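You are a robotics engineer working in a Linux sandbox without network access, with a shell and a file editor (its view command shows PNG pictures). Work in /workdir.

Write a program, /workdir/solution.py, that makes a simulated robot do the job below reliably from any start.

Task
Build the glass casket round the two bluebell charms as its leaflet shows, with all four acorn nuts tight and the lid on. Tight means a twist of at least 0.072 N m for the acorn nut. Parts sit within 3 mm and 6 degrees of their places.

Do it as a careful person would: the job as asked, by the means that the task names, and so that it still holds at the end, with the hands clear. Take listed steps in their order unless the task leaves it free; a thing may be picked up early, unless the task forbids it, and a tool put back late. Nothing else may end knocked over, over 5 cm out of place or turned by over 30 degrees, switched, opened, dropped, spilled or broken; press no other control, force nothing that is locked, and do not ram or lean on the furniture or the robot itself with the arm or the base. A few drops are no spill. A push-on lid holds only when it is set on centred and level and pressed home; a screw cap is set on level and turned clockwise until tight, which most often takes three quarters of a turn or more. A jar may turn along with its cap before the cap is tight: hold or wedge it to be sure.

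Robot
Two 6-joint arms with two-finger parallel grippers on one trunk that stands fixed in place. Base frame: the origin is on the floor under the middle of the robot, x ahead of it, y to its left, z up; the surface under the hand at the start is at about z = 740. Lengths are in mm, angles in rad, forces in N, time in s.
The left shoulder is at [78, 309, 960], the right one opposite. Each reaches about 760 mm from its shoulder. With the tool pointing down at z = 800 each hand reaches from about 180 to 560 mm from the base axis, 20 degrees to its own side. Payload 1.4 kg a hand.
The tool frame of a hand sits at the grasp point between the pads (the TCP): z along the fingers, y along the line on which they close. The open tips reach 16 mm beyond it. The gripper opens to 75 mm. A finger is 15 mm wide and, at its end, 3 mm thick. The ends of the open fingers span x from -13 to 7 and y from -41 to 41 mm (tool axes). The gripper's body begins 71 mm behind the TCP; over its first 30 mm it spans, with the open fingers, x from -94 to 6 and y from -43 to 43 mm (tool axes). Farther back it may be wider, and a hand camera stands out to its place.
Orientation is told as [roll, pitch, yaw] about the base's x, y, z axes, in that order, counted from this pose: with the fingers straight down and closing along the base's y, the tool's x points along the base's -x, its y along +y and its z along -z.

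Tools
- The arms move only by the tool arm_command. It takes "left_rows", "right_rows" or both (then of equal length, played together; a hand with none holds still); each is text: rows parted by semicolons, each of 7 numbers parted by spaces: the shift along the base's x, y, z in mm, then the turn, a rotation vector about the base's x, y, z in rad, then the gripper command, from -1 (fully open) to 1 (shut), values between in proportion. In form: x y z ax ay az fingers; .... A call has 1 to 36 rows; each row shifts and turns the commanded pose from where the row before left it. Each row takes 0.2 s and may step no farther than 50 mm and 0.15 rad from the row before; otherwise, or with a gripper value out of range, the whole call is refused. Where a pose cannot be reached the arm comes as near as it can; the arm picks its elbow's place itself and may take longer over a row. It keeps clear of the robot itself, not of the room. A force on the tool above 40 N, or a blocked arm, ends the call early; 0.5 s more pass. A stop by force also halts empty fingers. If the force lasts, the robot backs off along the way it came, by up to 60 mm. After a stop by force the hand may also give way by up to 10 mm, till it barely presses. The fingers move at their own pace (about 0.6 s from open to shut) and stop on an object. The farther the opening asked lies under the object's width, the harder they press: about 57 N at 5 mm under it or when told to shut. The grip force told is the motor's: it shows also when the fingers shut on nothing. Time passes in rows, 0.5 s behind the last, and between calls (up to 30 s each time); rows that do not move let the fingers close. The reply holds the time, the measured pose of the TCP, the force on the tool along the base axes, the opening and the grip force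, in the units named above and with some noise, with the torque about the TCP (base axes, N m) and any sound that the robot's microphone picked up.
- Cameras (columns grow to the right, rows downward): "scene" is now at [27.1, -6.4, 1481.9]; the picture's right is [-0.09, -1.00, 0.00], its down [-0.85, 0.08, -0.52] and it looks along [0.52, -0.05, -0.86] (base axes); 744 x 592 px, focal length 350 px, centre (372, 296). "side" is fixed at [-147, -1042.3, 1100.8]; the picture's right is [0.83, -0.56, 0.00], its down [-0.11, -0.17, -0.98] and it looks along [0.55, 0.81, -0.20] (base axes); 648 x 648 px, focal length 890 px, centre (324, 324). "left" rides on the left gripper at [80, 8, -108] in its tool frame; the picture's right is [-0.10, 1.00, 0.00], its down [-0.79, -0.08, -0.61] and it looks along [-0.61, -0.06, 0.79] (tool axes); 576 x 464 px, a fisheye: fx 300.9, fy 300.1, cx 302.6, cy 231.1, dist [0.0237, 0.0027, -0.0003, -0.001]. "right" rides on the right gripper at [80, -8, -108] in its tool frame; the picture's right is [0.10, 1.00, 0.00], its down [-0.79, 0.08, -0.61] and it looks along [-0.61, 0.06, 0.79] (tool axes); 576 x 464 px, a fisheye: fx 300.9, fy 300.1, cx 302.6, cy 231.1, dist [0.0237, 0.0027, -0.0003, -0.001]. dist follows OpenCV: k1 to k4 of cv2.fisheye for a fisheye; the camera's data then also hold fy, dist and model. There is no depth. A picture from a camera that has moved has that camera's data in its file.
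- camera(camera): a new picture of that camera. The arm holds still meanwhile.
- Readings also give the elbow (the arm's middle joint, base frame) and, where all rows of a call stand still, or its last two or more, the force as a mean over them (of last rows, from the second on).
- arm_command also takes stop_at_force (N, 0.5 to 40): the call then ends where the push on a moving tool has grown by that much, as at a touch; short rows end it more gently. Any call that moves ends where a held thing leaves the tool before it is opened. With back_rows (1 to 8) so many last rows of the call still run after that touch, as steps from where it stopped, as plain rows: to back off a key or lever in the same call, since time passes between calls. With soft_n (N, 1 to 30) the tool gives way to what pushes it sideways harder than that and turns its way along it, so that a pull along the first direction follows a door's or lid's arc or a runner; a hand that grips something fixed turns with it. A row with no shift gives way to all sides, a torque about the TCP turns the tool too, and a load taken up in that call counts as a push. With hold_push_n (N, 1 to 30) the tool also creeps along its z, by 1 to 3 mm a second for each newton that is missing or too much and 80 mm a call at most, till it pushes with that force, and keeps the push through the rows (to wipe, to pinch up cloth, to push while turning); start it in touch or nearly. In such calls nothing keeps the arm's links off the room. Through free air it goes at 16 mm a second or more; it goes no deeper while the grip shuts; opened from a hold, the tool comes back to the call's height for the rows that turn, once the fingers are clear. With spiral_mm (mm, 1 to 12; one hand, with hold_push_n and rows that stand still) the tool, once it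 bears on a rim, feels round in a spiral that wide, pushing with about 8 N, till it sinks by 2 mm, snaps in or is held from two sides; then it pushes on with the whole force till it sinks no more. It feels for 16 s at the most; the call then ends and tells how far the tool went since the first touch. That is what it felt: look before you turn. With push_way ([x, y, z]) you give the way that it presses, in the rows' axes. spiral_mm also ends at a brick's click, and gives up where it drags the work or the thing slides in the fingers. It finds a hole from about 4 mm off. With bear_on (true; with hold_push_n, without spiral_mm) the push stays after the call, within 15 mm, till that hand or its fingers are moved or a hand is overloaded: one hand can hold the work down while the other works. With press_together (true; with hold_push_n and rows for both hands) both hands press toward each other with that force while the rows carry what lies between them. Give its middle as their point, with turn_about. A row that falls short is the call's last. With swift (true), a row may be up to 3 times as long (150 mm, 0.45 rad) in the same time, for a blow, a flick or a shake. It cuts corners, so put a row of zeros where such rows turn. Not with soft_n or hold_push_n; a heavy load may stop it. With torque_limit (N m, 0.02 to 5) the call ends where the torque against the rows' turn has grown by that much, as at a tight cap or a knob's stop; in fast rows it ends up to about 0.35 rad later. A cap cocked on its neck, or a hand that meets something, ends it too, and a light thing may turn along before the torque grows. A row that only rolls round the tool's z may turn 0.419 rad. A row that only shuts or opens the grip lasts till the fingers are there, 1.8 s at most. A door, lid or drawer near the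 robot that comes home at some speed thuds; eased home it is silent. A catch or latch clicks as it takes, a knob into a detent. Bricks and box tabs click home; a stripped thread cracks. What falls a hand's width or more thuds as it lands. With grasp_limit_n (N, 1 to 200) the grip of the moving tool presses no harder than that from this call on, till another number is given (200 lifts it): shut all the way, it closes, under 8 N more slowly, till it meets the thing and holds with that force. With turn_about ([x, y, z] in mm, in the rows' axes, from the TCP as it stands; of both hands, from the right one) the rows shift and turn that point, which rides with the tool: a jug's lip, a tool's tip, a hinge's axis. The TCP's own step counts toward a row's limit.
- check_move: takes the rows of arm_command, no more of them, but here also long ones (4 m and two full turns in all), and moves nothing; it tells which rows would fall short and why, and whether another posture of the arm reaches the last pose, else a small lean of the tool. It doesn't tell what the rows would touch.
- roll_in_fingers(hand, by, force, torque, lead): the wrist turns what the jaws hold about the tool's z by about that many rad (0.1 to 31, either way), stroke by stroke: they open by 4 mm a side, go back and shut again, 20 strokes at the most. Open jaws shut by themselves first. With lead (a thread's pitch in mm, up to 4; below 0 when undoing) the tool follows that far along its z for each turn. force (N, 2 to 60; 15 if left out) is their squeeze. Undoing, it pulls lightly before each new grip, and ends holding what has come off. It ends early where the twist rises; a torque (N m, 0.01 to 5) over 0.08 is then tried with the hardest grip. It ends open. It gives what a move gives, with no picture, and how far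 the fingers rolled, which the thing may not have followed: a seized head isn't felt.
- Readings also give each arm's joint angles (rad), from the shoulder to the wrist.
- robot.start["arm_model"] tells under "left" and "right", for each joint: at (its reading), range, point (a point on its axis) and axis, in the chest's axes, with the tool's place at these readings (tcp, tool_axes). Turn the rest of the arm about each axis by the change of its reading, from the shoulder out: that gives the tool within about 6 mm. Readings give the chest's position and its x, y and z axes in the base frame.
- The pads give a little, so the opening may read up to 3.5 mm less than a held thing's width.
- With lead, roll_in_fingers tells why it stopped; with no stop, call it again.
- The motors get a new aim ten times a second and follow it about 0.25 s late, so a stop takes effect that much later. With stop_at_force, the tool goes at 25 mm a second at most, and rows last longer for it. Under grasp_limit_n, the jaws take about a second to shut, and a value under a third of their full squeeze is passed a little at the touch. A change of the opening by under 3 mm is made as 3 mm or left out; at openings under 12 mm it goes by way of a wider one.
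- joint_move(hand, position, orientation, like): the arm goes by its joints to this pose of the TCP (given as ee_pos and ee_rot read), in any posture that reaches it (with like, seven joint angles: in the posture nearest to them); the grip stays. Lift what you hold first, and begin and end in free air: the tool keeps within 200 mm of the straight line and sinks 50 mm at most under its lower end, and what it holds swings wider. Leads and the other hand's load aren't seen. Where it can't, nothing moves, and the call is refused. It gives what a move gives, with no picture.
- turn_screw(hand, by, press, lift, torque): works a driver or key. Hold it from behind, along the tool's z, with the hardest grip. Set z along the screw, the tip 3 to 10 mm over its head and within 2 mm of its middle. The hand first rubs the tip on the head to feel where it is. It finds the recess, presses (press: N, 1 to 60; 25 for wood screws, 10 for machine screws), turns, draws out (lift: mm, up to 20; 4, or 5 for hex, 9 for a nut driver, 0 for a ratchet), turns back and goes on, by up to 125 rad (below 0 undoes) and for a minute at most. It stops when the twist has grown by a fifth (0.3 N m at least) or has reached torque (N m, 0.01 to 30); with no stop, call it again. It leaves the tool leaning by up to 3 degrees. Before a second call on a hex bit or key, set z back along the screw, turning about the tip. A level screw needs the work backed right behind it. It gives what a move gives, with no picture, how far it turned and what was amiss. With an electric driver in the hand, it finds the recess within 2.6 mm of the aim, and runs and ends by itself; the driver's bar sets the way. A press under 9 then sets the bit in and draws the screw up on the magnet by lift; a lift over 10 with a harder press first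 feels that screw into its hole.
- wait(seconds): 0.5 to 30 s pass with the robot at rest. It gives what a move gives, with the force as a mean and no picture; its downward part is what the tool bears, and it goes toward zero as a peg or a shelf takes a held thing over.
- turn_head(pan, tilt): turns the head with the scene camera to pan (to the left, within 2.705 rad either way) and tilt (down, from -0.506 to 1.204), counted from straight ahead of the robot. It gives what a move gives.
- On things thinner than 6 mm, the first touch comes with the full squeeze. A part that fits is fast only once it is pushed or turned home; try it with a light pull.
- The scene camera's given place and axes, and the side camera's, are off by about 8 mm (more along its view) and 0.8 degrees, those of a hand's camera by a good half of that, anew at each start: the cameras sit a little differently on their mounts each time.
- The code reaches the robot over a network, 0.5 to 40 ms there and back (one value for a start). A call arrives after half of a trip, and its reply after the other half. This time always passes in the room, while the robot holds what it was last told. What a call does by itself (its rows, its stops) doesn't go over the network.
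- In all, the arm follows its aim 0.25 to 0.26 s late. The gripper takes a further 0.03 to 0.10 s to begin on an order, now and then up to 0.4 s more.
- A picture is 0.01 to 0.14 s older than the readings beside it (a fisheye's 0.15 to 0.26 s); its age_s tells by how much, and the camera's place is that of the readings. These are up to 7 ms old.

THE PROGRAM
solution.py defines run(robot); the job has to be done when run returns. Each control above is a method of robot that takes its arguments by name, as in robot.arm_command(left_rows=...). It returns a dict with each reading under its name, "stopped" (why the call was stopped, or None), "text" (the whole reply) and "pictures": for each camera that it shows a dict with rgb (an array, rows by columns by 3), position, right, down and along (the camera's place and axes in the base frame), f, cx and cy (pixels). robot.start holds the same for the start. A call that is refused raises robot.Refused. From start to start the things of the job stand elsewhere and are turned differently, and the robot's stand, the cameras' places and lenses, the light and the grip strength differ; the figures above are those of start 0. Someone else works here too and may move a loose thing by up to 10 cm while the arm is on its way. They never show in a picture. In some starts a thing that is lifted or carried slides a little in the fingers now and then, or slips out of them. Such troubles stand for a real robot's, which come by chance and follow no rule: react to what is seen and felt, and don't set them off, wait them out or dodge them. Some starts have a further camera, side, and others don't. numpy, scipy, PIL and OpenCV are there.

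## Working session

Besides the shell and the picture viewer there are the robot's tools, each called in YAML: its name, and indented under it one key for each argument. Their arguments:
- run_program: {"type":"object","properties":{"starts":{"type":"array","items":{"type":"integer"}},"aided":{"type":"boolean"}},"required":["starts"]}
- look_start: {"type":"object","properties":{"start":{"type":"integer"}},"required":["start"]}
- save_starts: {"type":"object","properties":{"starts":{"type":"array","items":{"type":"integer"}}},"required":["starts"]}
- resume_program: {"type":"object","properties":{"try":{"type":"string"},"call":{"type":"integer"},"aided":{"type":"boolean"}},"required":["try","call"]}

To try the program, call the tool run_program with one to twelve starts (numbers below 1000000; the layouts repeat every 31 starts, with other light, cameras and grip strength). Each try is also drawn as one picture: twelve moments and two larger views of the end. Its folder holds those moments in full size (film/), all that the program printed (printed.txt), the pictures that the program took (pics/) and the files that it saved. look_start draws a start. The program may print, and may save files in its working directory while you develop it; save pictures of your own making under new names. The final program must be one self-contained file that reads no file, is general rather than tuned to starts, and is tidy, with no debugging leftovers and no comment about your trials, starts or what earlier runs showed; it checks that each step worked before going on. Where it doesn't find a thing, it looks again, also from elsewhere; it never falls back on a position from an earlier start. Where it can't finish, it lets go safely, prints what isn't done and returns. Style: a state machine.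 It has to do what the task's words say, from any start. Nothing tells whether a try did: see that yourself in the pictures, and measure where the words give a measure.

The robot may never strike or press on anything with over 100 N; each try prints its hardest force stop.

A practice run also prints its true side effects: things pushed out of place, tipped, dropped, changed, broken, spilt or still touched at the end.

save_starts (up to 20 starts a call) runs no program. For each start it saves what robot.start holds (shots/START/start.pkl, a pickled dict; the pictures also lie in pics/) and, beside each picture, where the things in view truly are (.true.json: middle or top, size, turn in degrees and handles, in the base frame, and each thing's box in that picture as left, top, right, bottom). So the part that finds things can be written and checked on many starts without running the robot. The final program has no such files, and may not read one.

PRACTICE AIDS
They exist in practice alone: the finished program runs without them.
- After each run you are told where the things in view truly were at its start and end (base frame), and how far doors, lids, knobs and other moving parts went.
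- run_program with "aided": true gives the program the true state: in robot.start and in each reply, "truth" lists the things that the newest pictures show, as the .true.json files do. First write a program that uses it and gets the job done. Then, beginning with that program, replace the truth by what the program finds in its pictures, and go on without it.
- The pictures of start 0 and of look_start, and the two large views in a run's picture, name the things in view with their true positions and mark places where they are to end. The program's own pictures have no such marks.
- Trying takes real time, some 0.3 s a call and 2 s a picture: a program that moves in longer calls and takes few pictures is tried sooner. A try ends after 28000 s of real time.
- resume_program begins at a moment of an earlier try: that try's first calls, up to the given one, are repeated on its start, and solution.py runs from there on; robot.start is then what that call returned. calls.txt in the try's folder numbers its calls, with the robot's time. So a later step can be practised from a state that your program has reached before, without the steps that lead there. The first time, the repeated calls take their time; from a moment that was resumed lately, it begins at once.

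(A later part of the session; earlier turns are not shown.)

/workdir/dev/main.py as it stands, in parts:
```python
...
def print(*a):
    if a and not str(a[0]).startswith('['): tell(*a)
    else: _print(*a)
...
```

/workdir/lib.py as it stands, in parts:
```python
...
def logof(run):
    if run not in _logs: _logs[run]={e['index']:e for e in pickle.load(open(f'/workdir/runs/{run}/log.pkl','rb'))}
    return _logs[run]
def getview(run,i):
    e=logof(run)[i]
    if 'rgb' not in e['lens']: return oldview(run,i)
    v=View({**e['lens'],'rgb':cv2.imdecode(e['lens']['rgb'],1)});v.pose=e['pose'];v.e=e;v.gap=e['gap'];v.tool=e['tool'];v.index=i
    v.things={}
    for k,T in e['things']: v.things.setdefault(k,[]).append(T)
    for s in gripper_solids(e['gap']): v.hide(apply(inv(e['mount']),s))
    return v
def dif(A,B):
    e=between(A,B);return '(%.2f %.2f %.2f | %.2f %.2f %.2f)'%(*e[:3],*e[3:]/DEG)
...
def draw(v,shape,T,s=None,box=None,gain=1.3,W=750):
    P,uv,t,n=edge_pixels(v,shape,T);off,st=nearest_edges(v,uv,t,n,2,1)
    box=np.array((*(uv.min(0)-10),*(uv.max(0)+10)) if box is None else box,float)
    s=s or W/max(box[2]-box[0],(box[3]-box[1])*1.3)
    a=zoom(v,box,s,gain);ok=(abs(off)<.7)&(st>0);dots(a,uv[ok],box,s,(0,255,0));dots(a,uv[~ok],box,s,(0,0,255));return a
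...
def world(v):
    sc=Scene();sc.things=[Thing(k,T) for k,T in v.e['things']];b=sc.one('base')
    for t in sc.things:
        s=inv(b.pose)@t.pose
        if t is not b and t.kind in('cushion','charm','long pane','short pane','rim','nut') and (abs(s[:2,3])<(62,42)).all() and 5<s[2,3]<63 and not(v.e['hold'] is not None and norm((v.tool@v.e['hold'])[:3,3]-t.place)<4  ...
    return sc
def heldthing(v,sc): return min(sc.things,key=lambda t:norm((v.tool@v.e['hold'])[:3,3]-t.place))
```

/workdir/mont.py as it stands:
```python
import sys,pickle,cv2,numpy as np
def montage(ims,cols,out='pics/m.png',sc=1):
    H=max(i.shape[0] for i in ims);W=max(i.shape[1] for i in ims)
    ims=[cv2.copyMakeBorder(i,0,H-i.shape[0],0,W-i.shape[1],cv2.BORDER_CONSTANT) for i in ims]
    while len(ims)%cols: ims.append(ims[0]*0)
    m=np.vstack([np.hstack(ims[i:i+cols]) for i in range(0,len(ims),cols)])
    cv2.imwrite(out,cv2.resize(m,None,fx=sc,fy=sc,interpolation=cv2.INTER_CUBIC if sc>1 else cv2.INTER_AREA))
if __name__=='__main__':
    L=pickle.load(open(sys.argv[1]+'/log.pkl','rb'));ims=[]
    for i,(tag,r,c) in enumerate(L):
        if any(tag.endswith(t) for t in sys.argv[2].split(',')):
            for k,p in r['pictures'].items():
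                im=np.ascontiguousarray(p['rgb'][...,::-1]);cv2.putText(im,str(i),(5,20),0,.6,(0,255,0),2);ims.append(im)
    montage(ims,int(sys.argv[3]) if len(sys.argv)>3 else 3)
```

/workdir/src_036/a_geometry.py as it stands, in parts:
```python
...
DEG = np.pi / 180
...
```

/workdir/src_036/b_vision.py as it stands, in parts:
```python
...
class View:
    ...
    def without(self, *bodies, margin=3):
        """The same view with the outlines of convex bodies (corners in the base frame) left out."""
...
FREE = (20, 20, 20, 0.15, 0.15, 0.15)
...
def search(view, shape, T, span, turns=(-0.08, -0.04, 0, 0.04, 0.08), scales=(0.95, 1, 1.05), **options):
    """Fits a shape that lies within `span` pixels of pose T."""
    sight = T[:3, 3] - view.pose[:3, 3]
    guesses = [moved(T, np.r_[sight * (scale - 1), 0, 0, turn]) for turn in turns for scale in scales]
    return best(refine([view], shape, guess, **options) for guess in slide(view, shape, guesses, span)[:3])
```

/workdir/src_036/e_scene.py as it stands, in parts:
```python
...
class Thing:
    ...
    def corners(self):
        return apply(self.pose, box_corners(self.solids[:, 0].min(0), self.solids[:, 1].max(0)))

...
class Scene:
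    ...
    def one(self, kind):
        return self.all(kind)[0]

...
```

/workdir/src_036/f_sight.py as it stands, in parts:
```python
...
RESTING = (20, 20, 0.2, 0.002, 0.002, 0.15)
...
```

View /workdir/pics/m.png

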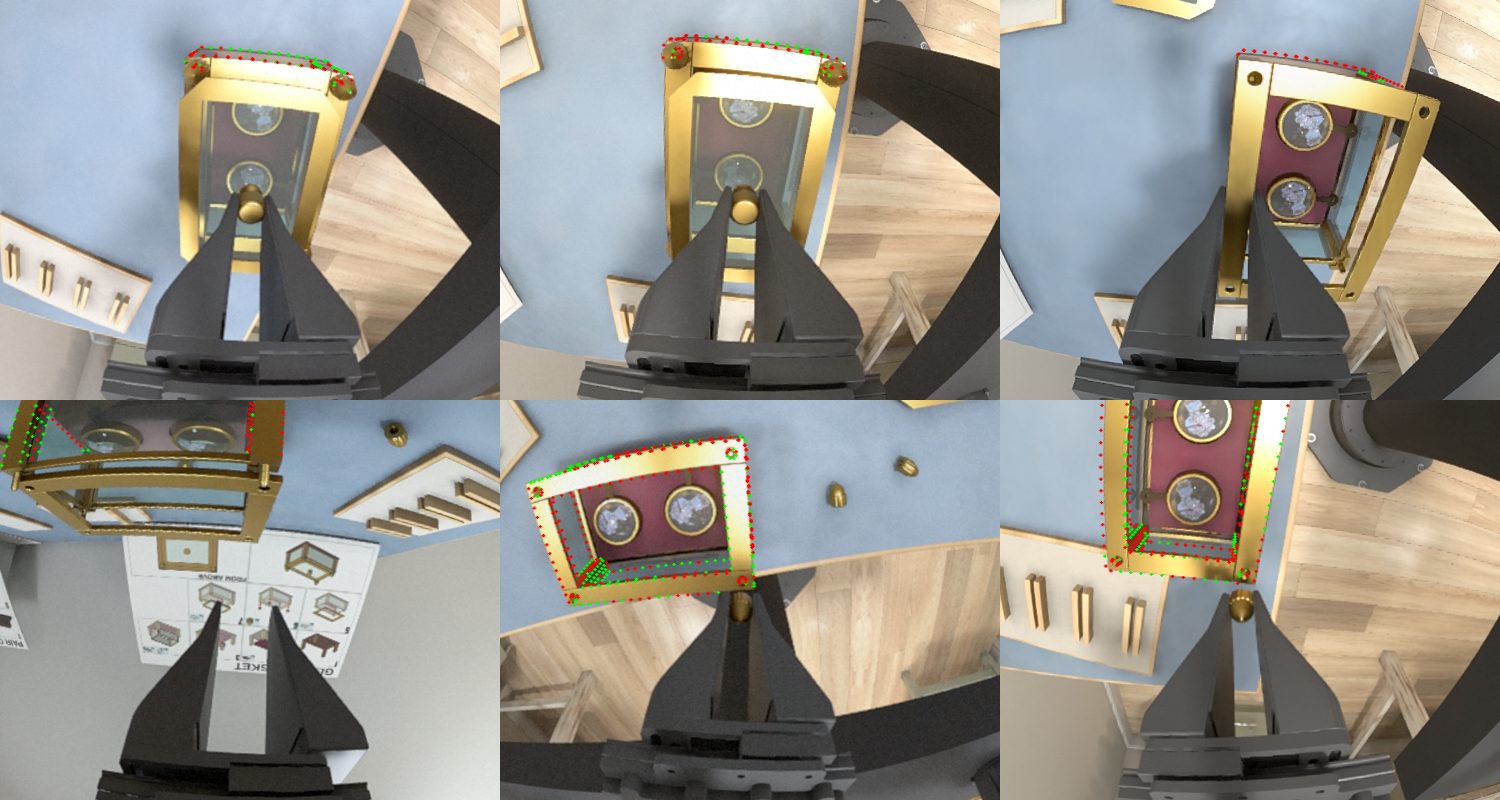

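```bash
cd /workdir; export OMP_NUM_THREADS=1; cat > t6.py <<'E'
from lib import *
ims=[]
for r,i in((73,592),(73,660),(75,547),(75,610)):
    run=f'036_start{r}';i=max(k for k in logof(run) if k<=i);v=getview(run,i);sc=world(v);b=sc.one('base');h=heldthing(v,sc)
    c=v.without(h.corners());print(r,i,v.e['arm'],v.e['q'],v.e['errors'][:6]/DEG)
    for sp in(FREE,(20,20,2,.015,.015,.15),RESTING):
        f=search(c,b.shape,b.pose,12,spread=sp);print('  ',round(f.score,2),f.count,dif(b.pose,f.pose))
        if sp is FREE: g=f
    if i in(592,547): ims+=[draw(c,b.shape,g.pose,W=700),draw(c,b.shape,f.pose,W=700)]
montage(ims,2)
E
python3 t6.py; grep -n "STATE fit_nuts" -A22 runs/036_start75/detail.txt | sed -n 1,60p | grep -v "study\|CHECK" | cut -c1-170 | head -40
```

```text
73 592 right [ 0.85  0.47  1.8   0.93  1.55 -1.98] [ 1.11 -0.69  0.85 -3.16  1.46 -0.25]
   0.51 326 (-1.82 2.46 -0.80 | 2.02 2.30 0.10)
   0.5 325 (-1.80 2.34 -0.74 | 1.89 2.27 0.10)
   0.49 358 (0.43 1.05 0.36 | 0.53 0.18 0.09)
73 660 right [ 0.84  0.47  1.8   0.93  1.54 -1.98] [ 1.11 -0.71  0.93 -3.29  1.61 -0.21]
   0.51 353 (-3.24 1.60 -1.60 | 1.57 3.21 -0.19)
   0.51 353 (-3.20 1.59 -1.53 | 1.55 3.16 -0.17)
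   0.5 364 (-0.00 0.47 0.08 | 0.48 0.12 0.06)
75 547 left [0.22 0.32 2.   0.81 1.57 1.96] [-1.54 -0.46  0.69  0.34 -0.05  0.71]
   0.42 243 (-3.46 -4.45 3.46 | -4.01 2.54 0.41)
   0.44 241 (-3.53 -0.46 0.48 | 0.69 2.45 0.30)
   0.47 234 (-1.16 -0.46 -0.36 | -0.19 0.03 -0.11)
75 610 left [0.22 0.32 1.99 0.83 1.56 1.95] [-1.52 -0.49  0.7   0.36 -0.02  0.73]
   0.43 214 (-6.86 1.27 1.77 | -0.29 3.73 0.66)
   0.45 229 (-6.11 2.04 1.12 | 0.52 2.98 0.86)
   0.42 216 (-3.79 2.60 -0.16 | 0.49 0.74 0.71)
263:[509] STATE fit_nuts 1032 840.4
264-[509] take nut left tilt 45 cost 8.94 (401.4 -247.3 746.4 yaw 117.4 slant 90.0) -> (400.0 276.0 741.1 yaw -120.0 slant 10.0)
265-[513]    confirm nut 0.59 [ 1.73 -0.75  3.43]
266-[513]    refit nut 0.84 (6.04 -9.62 0.00 | -0.00 -0.00 1.64)
267-[520]    touch 3.43 (0.52 -1.18 3.43 | -0.36 -0.18 -0.05)
268-[528]    down (-0.78 -0.32 2.43 | -0.20 0.34 -0.12)
271-[534] take nut left tilt 0 cost 0.58 (400.3 276.2 740.0 yaw 0.0 slant 0.0) -> (382.2 193.3 802.6 yaw 101.7 slant 0.0)
272-[536]    confirm nut 0.6 [-0. -0. -0.]
273-[536]    refit nut 0.88 (-0.80 -0.09 -0.00 | 0.01 -0.00 -0.00)
274-[541]    touch -0.67 (-0.07 0.59 -0.67 | 0.10 0.05 0.36)
275-[544]    gripped nut 0.41 17 (0.50 0.02 0.01 | -0.01 -0.01 -0.09)
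276-[547] sight left base False (0.00 0.00 0.00 | 0.00 0.00 0.00) 22 22
277-[547] fit_nuts: the base is not where it was
279-[547] STATE recover 1116 922.9
280-[553]    down (-0.07 0.21 -0.87 | 0.00 0.10 0.04)
281-[558]    review lid 0.95 0.95 (4.00 4.50 0.00 | 0.00 0.00 -1.05)
282-[558]    review base 0.8 0.81 (2.00 2.50 0.00 | 0.00 0.00 0.03)
283-[558]    review rack 0.74 0.74 (3.00 -5.50 0.00 | 0.00 0.00 -0.33)
284-[560] sight left base True (-0.07 0.15 -0.96 | 0.00 0.00 0.17) 22 22
286:[560] STATE fit_nuts 1148 951.9
289-[564] take nut left tilt 0 cost 0.57 (400.1 276.5 740.0 yaw -0.0 slant 0.0) -> (382.0 193.4 801.6 yaw 71.7 slant 0.0)
290-[566]    confirm nut 0.6 [-0.23  0.51  0.01]
291-[566]    refit nut 0.88 (-0.90 0.12 0.00 | 0.01 0.00 -0.00)
292-[571]    touch -0.84 (0.75 0.80 -0.84 | 0.09 -0.08 0.19)
293-[574]    gripped nut 0.42 21 (0.25 0.09 0.00 | 0.02 -0.00 0.00)
294-[577] sight left base True (-0.86 -0.45 0.35 | 0.00 0.00 -0.13) 22 22
295-[577]    miss [ -2.81  -0.79 -19.82] [ 0.05 -0.05 -0.21]
296-[582] sight left base True (0.20 -0.09 0.12 | 0.00 0.00 -0.10) 22 22
297-[582]    miss [ 0.48 -0.14  0.99] [-0.   -0.    0.03]
298-[587] sight left base True (0.09 0.07 0.03 | 0.00 0.00 0.00) 22 22
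299-[587]    miss [0.02 0.28 1.04] [0.03 0.16 0.09]
300-[592]    on stud 3.08 (-0.61 0.03 3.08 | -0.07 -0.56 -0.18)
301-[598]    started [-0.1  -0.32  2.33] pulled [0.06 0.07 0.16] (-3.25 0.09 2.83 | -0.11 0.94 -0.64) -6.32
303:[607] STATE fit_nuts 1248 1016.6
304-[610] sight left base False (0.00 0.00 0.00 | 0.00 0.00 0.00) None None
305-[610]    rough base 0.62 (-10.50 26.00 0.00 | 0.00 0.00 0.00)
306-[610] sight left base False (0.00 0.00 0.00 | 0.00 0.00 0.00) None None
307-[610] fit_nuts: the base is not where it was
309-[610] STATE recover 1258 1027.1
310-[613]    review lid 0.95 0.95 (4.00 5.00 0.00 | 0.00 0.00 -1.10)
```

View /workdir/pics/m.png

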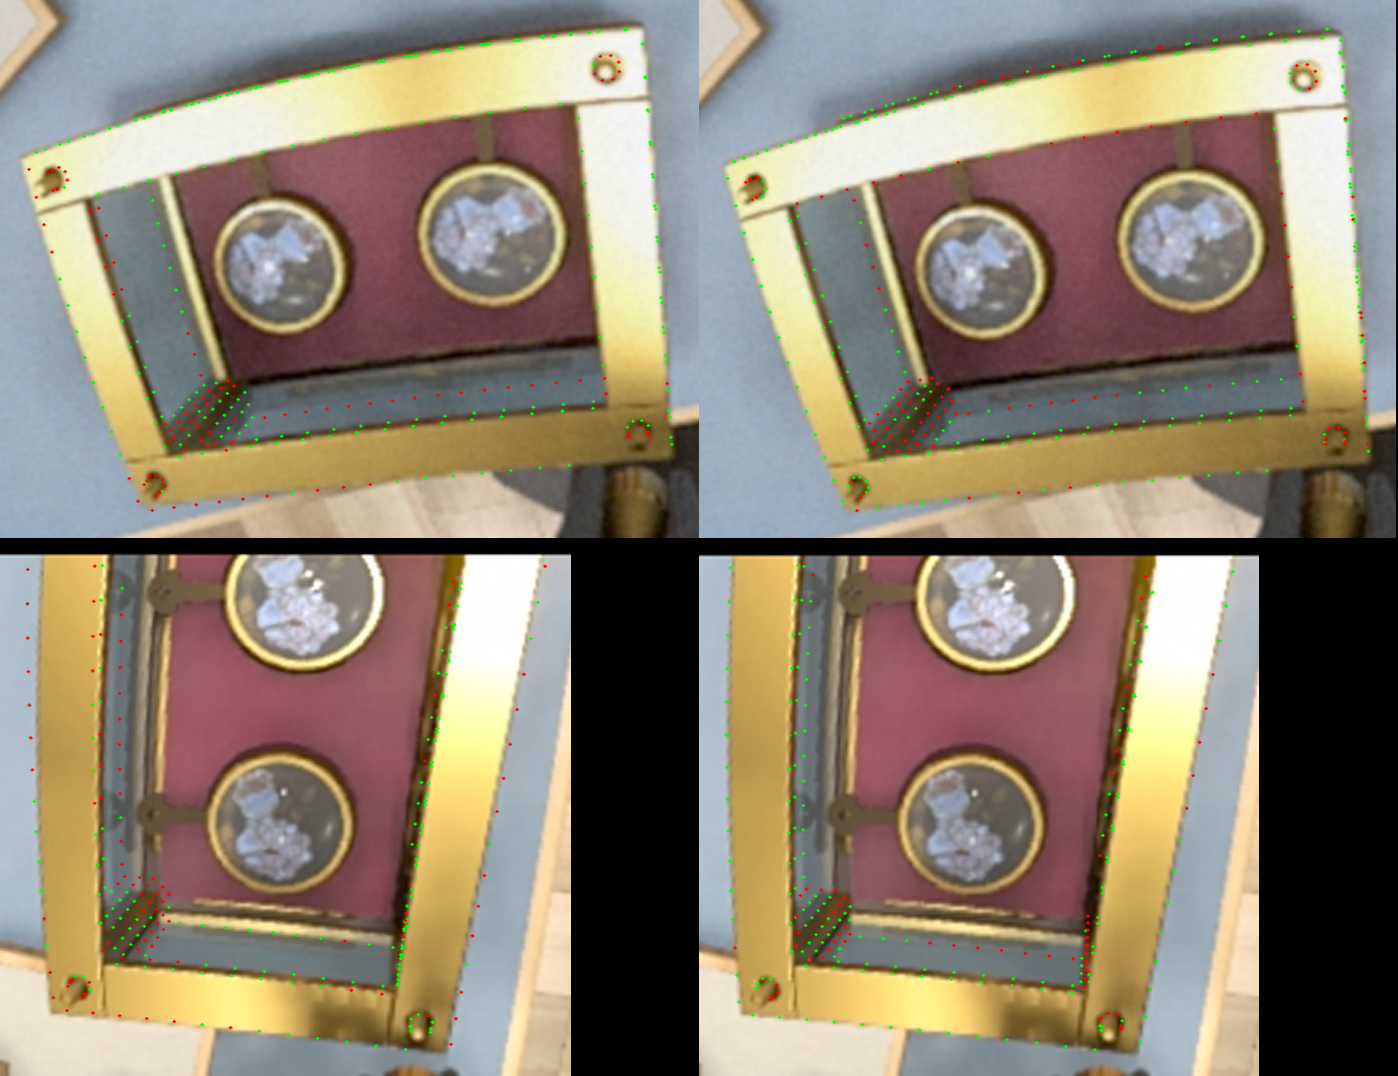

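```bash
cd /workdir; echo SLIPS; for s in 62 64 65 69 75 76; do grep -B2 "slipped" runs/036_start$s/detail.txt | cut -c1-200 | sed "s/^/$s /" | grep -v "sight\|hold"; done; echo STARTED; grep -h "started\|on stud" runs/036_start*/detail.txt | cut -c1-130 | paste - - | sed 's/  */ /g' | cut -c1-175; python3 - <<'E'
import glob,re
o={}
for f in sorted(glob.glob('/workdir/runs/036_*/detail.txt')):
    for l in open(f):
        m=re.search(r'take (\w+) (\w+) tilt (-?\d+) cost \S+ \((\S+) (\S+) (\S+) yaw \S+ slant (\S+)\)',l)
        if m: cur=m.groups()
        m=re.search(r'touch (\S+)',l)
        if m: o.setdefault((cur[0],'up' if float(cur[6])<30 else 'ly',int(cur[2])//15*15),[]).append('%s%s'%(round(float(m.group(1)),1),'b' if float(cur[5])>746+6.4*(float(cur[6])>30) else ''))
for k in sorted(o): print(k,*o[k])
E
```

```text
SLIPS
62 [1832] STATE recover 4316 3016.4
62 [1834] STOP arm_command stopped in row 29 (right hand): the held thing left the tool; the commanded pose is now the measured one
62 [1834] recover: the lid slipped out of the fingers
64 [222]    confirm cushion 0.42 (-0.50 -0.50 -0.05 | -0.12 -0.19 -0.21)
64 [226] STOP arm_command stopped in row 4 (left hand): the held thing left the tool; the commanded pose is now the measured one
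64 [226] fit_cushion: the cushion slipped out of the fingers
65 [128] STOP arm_command stopped in row 17 (left hand): the held thing left the tool; the commanded pose is now the measured one
65 [128] place_base: the base slipped out of the fingers
69 [82] STOP arm_command stopped in row 6 (right hand): the held thing left the tool; the commanded pose is now the measured one
69 [82] place_base: the lid slipped out of the fingers
75 [108] STOP arm_command stopped in row 5 (left hand): the held thing left the tool; the commanded pose is now the measured one
75 [108] place_base: the base slipped out of the fingers
76 [172]    gripped charm 0.45 67 (1.67 -0.02 -0.49 | -0.02 -0.02 -0.27)
76 [174] STOP arm_command stopped in row 33 (right hand): the held thing left the tool; the commanded pose is now the measured one
76 [174] fit_charms: the charm slipped out of the fingers
STARTED
[622] on stud 3.74 (-0.20 -0.32 3.74 | 0.10 -0.27 -0.31)	[628] started [ 0.18 -0.84 2.06] pulled [-0.02 0.03 0.12] (-0.30 -0.23 1.11 | -0.08 0.09 -0.01) -7.91
[778] on stud 4.19 (0.23 -0.00 4.19 | -0.04 -0.14 0.14)	[785] started [-0.46 -0.01 3.56] pulled [0.42 1.86 1.76] (0.63 -1.27 2.46 | -0.63 -0.03 -0.47) -9.8
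[943] on stud 3.21 (0.57 -0.32 3.21 | -0.23 -0.37 0.04)	[949] started [0.07 0.64 3.76] pulled [ 0.01 0.01 -0.03] (-1.84 1.81 1.71 | 0.43 0.45 -0.34) -7.2
[1080] on stud 2.83 (0.02 0.27 2.83 | 0.33 -0.23 0.19)	[1086] started [ 0.18 -0.01 3.08] pulled [-0.05 0.03 -0.09] (-2.70 1.14 1.21 | 0.22 0.75 -0.37) -7.69
[687] on stud 4.24 (0.80 0.59 4.24 | 0.73 -0.72 0.17)	[693] started [0.05 0.45 2.7 ] pulled [ 0.04 -0.08 0.02] (-0.18 -0.92 1.58 | -0.43 0.18 -0.44) -7.38
[842] on stud 3.06 (-0.14 0.24 3.06 | 0.17 -0.09 -0.28)	[849] started [-0.31 -0.25 3.73] pulled [-0.15 0.06 0.12] (-0.96 -1.52 1.48 | -0.34 0.25 -0.49) -10.88
[1003] on stud 2.82 (-0.39 -0.14 2.82 | -0.18 -0.10 -0.08)	[1009] started [-0.42 -0.37 2.45] pulled [-0.08 -0.01 0.04] (-1.18 1.28 2.64 | 0.63 0.56 -0.34) -6.76
[1196] on stud 2.48 (0.63 0.17 2.48 | 0.12 -0.09 0.12)	[1202] started [-0.13 -0.07 2.83] pulled [-0.12 0.02 0.26] (-1.69 0.84 1.53 | 0.37 0.59 -0.22) -7.81
[1067] on stud 3.88 (0.12 0.30 3.88 | -0.21 -0.17 -0.11)	[1074] started [ 0.46 -0.65 3.84] pulled [ 0.05 -0.08 -0.05] (-1.18 -1.03 1.59 | -0.32 0.33 -0.26) -10.53
[1263] on stud 4.04 (-0.85 -1.03 4.04 | -0.04 -0.21 -0.09)	[1269] started [-0.45 0.17 1.63] pulled [ 0.06 -0.02 0.19] (-0.78 -0.99 3.98 | -0.29 0.14 -0.63) -5.06
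[1472] on stud 3.7 (-0.27 0.40 3.70 | 0.14 -0.13 0.15)	[1478] started [-0.95 -0.93 1.53] pulled [0.17 0.16 0.19] (-2.02 -0.89 1.58 | -0.29 0.52 -0.35) -7.47
[650] on stud 3.01 (0.05 0.40 3.01 | 0.02 0.32 -0.17)	[656] started [-1.28 -0.72 2.46] pulled [ 0.03 -0.18 0.13] (-2.42 0.28 3.60 | 0.01 0.71 -0.29) -5.53
[721] on stud 4.44 (1.28 0.92 4.44 | 0.21 -0.75 -0.36)	[728] started [ 0.5 -0.09 3.68] pulled [-0.02 0.12 0.33] (0.45 -0.80 1.80 | -0.39 -0.04 -0.34) -10.64
[884] on stud 4.48 (-0.28 -0.29 4.48 | 0.33 -0.03 0.08)	[891] started [-0.75 -0.54 4.89] pulled [ 0.63 -0.02 -1.19] (0.57 -0.68 1.18 | -0.33 -0.21 -0.37) -11.09
[1048] on stud 2.39 (0.10 -0.11 2.39 | -0.06 -0.28 -0.09)	[1054] started [-0.2 -0.13 2.39] pulled [ 0. -0.02 0.02] (-1.10 0.37 1.86 | 0.22 0.48 -0.47) -7.25
[1209] on stud 3.18 (1.40 -0.54 3.18 | -0.12 -0.33 0.15)	[1216] started [-0.18 -0. 3.22] pulled [-0.1 0.04 -0. ] (-1.28 -0.49 2.55 | 0.10 0.53 -0.52) -9.53
[592] on stud 3.08 (-0.61 0.03 3.08 | -0.07 -0.56 -0.18)	[598] started [-0.1 -0.32 2.33] pulled [0.06 0.07 0.16] (-3.25 0.09 2.83 | -0.11 0.94 -0.64) -6.32
('charm', 'up', -30) 1.5b
('charm', 'up', 0) -2.3b -1.0 -1.9 -0.8 -1.2b -1.5 -2.1 -2.0 -2.5 -2.8 -1.1 -1.3b -0.4 -1.3b
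('charm', 'up', 15) -1.8b -1.8b -1.0 0.1
('charm', 'up', 30) -1.6 -2.2b
('charm', 'up', 45) -1.2
('nut', 'ly', -45) -0.1 1.5
('nut', 'ly', -30) -0.1b 0.5 2.4 1.0 -0.3 1.6 -0.8
('nut', 'ly', -15) 0.0
('nut', 'ly', 0) -3.1b 1.1 -0.0 0.8 0.2 -1.6 -1.1
('nut', 'ly', 15) -2.2
('nut', 'ly', 30) -3.0 1.5
('nut', 'ly', 45) -2.9b -3.3 -0.9 -2.4 -1.7 4.5 4.5 4.8 4.7 4.7 -4.7 -2.2 -4.1 -2.6 1.6 3.4
('nut', 'up', 0) -2.4 -2.8 -1.4 -1.1 -1.5 -1.4 -1.1 -1.4 0.5 -1.7 -0.6 -1.2 -1.1 -2.3 -2.4 -2.4 -1.9 -4.0 -1.5 -1.6 -0.7 -0.8
('nut', 'up', 15) -1.9
('nut', 'up', 30) -4.0
```

```bash
cd /workdir; ls; wc -l src/*.py dev/*.py; cat build.py; cat ed.py
```

```text
an4.py
an5.py
build.py
bund.py
cal1.py
cal2.py
cal3.py
cmp.py
crop.py
dev
dry.py
dry_all.txt
ed.py
g_base.pkl
g_base.py
g_fing.pkl
g_fing.py
g_rest.py
kin.py
layouts.pkl
layouts.py
lib.py
lint.py
lst.py
mklay.py
mont.py
pics
runs
shots
show.py
solution.py
src
src_031
src_036
start0
sv.py
t.py
t2.py
t3.py
t4.py
t5.py
t6.py
zoff.py
   180 src/a_geometry.py
   305 src/b_vision.py
   180 src/c_shapes.py
   282 src/d_arm.py
   253 src/e_scene.py
   176 src/f_chart.py
    95 src/f_sight.py
   109 src/f_small.py
   206 src/g_handling.py
   212 src/g_survey.py
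   276 src/h_worker.py
   170 src/i_reach.py
   214 src/j_nuts.py
   304 src/k_builder.py
    79 dev/base0.py
    88 dev/dbg.py
    19 dev/e1.py
    47 dev/e2.py
    37 dev/e3.py
    13 dev/e4.py
    32 dev/e5.py
    17 dev/e6.py
    26 dev/e7.py
     4 dev/e8.py
   118 dev/fit0.py
    16 dev/main.py
    44 dev/vis0.py
    33 dev/x1.py
    15 dev/x10.py
    23 dev/x11.py
    27 dev/x12.py
    23 dev/x13.py
     7 dev/x14.py
    24 dev/x2.py
    28 dev/x3.py
    27 dev/x4.py
     8 dev/x5.py
    13 dev/x6.py
    23 dev/x7.py
    20 dev/x8.py
    26 dev/x9.py
  3799 total
import sys,glob,base64,zlib,pickle,pickletools,os
src=''.join(open(f).read() for f in sorted(glob.glob('/workdir/src/*.py')))
extra='';res={}
for n in sys.argv[1:]:
    if n.endswith('.pkl'):
        d=open(n,'rb').read();call=next(a for op,a,_ in pickletools.genops(d) if op.name.startswith('BININT'))
        t=[float(l.split()[1]) for l in open(os.path.dirname(n)+'/calls.txt') if l.split()[0]==str(call)][0]
        res[t]=base64.b64encode(zlib.compress(d));print(os.path.dirname(n).split('/')[-1],'call',call,'time',t)
    elif '=' in n: extra+='\n'+n+'\n'
    else: extra+='\n\n'+open('/workdir/dev/'+n+'.py').read()
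if res: extra+='\nRESUME=%r\n'%res
open('/workdir/solution.py','w').write(src+extra)
compile(src+extra,'solution.py','exec')
import re
def rep(f,a,b,new):
    s=open('/workdir/src/'+f).read();i=s.index(a);j=s.index(b,i) if b else len(s);open('/workdir/src/'+f,'w').write(s[:i]+new+s[j:])
def su(f,a,b):
    s=open('/workdir/src/'+f).read();assert s.count(a)==1,(f,a,s.count(a));open('/workdir/src/'+f,'w').write(s.replace(a,b))
```

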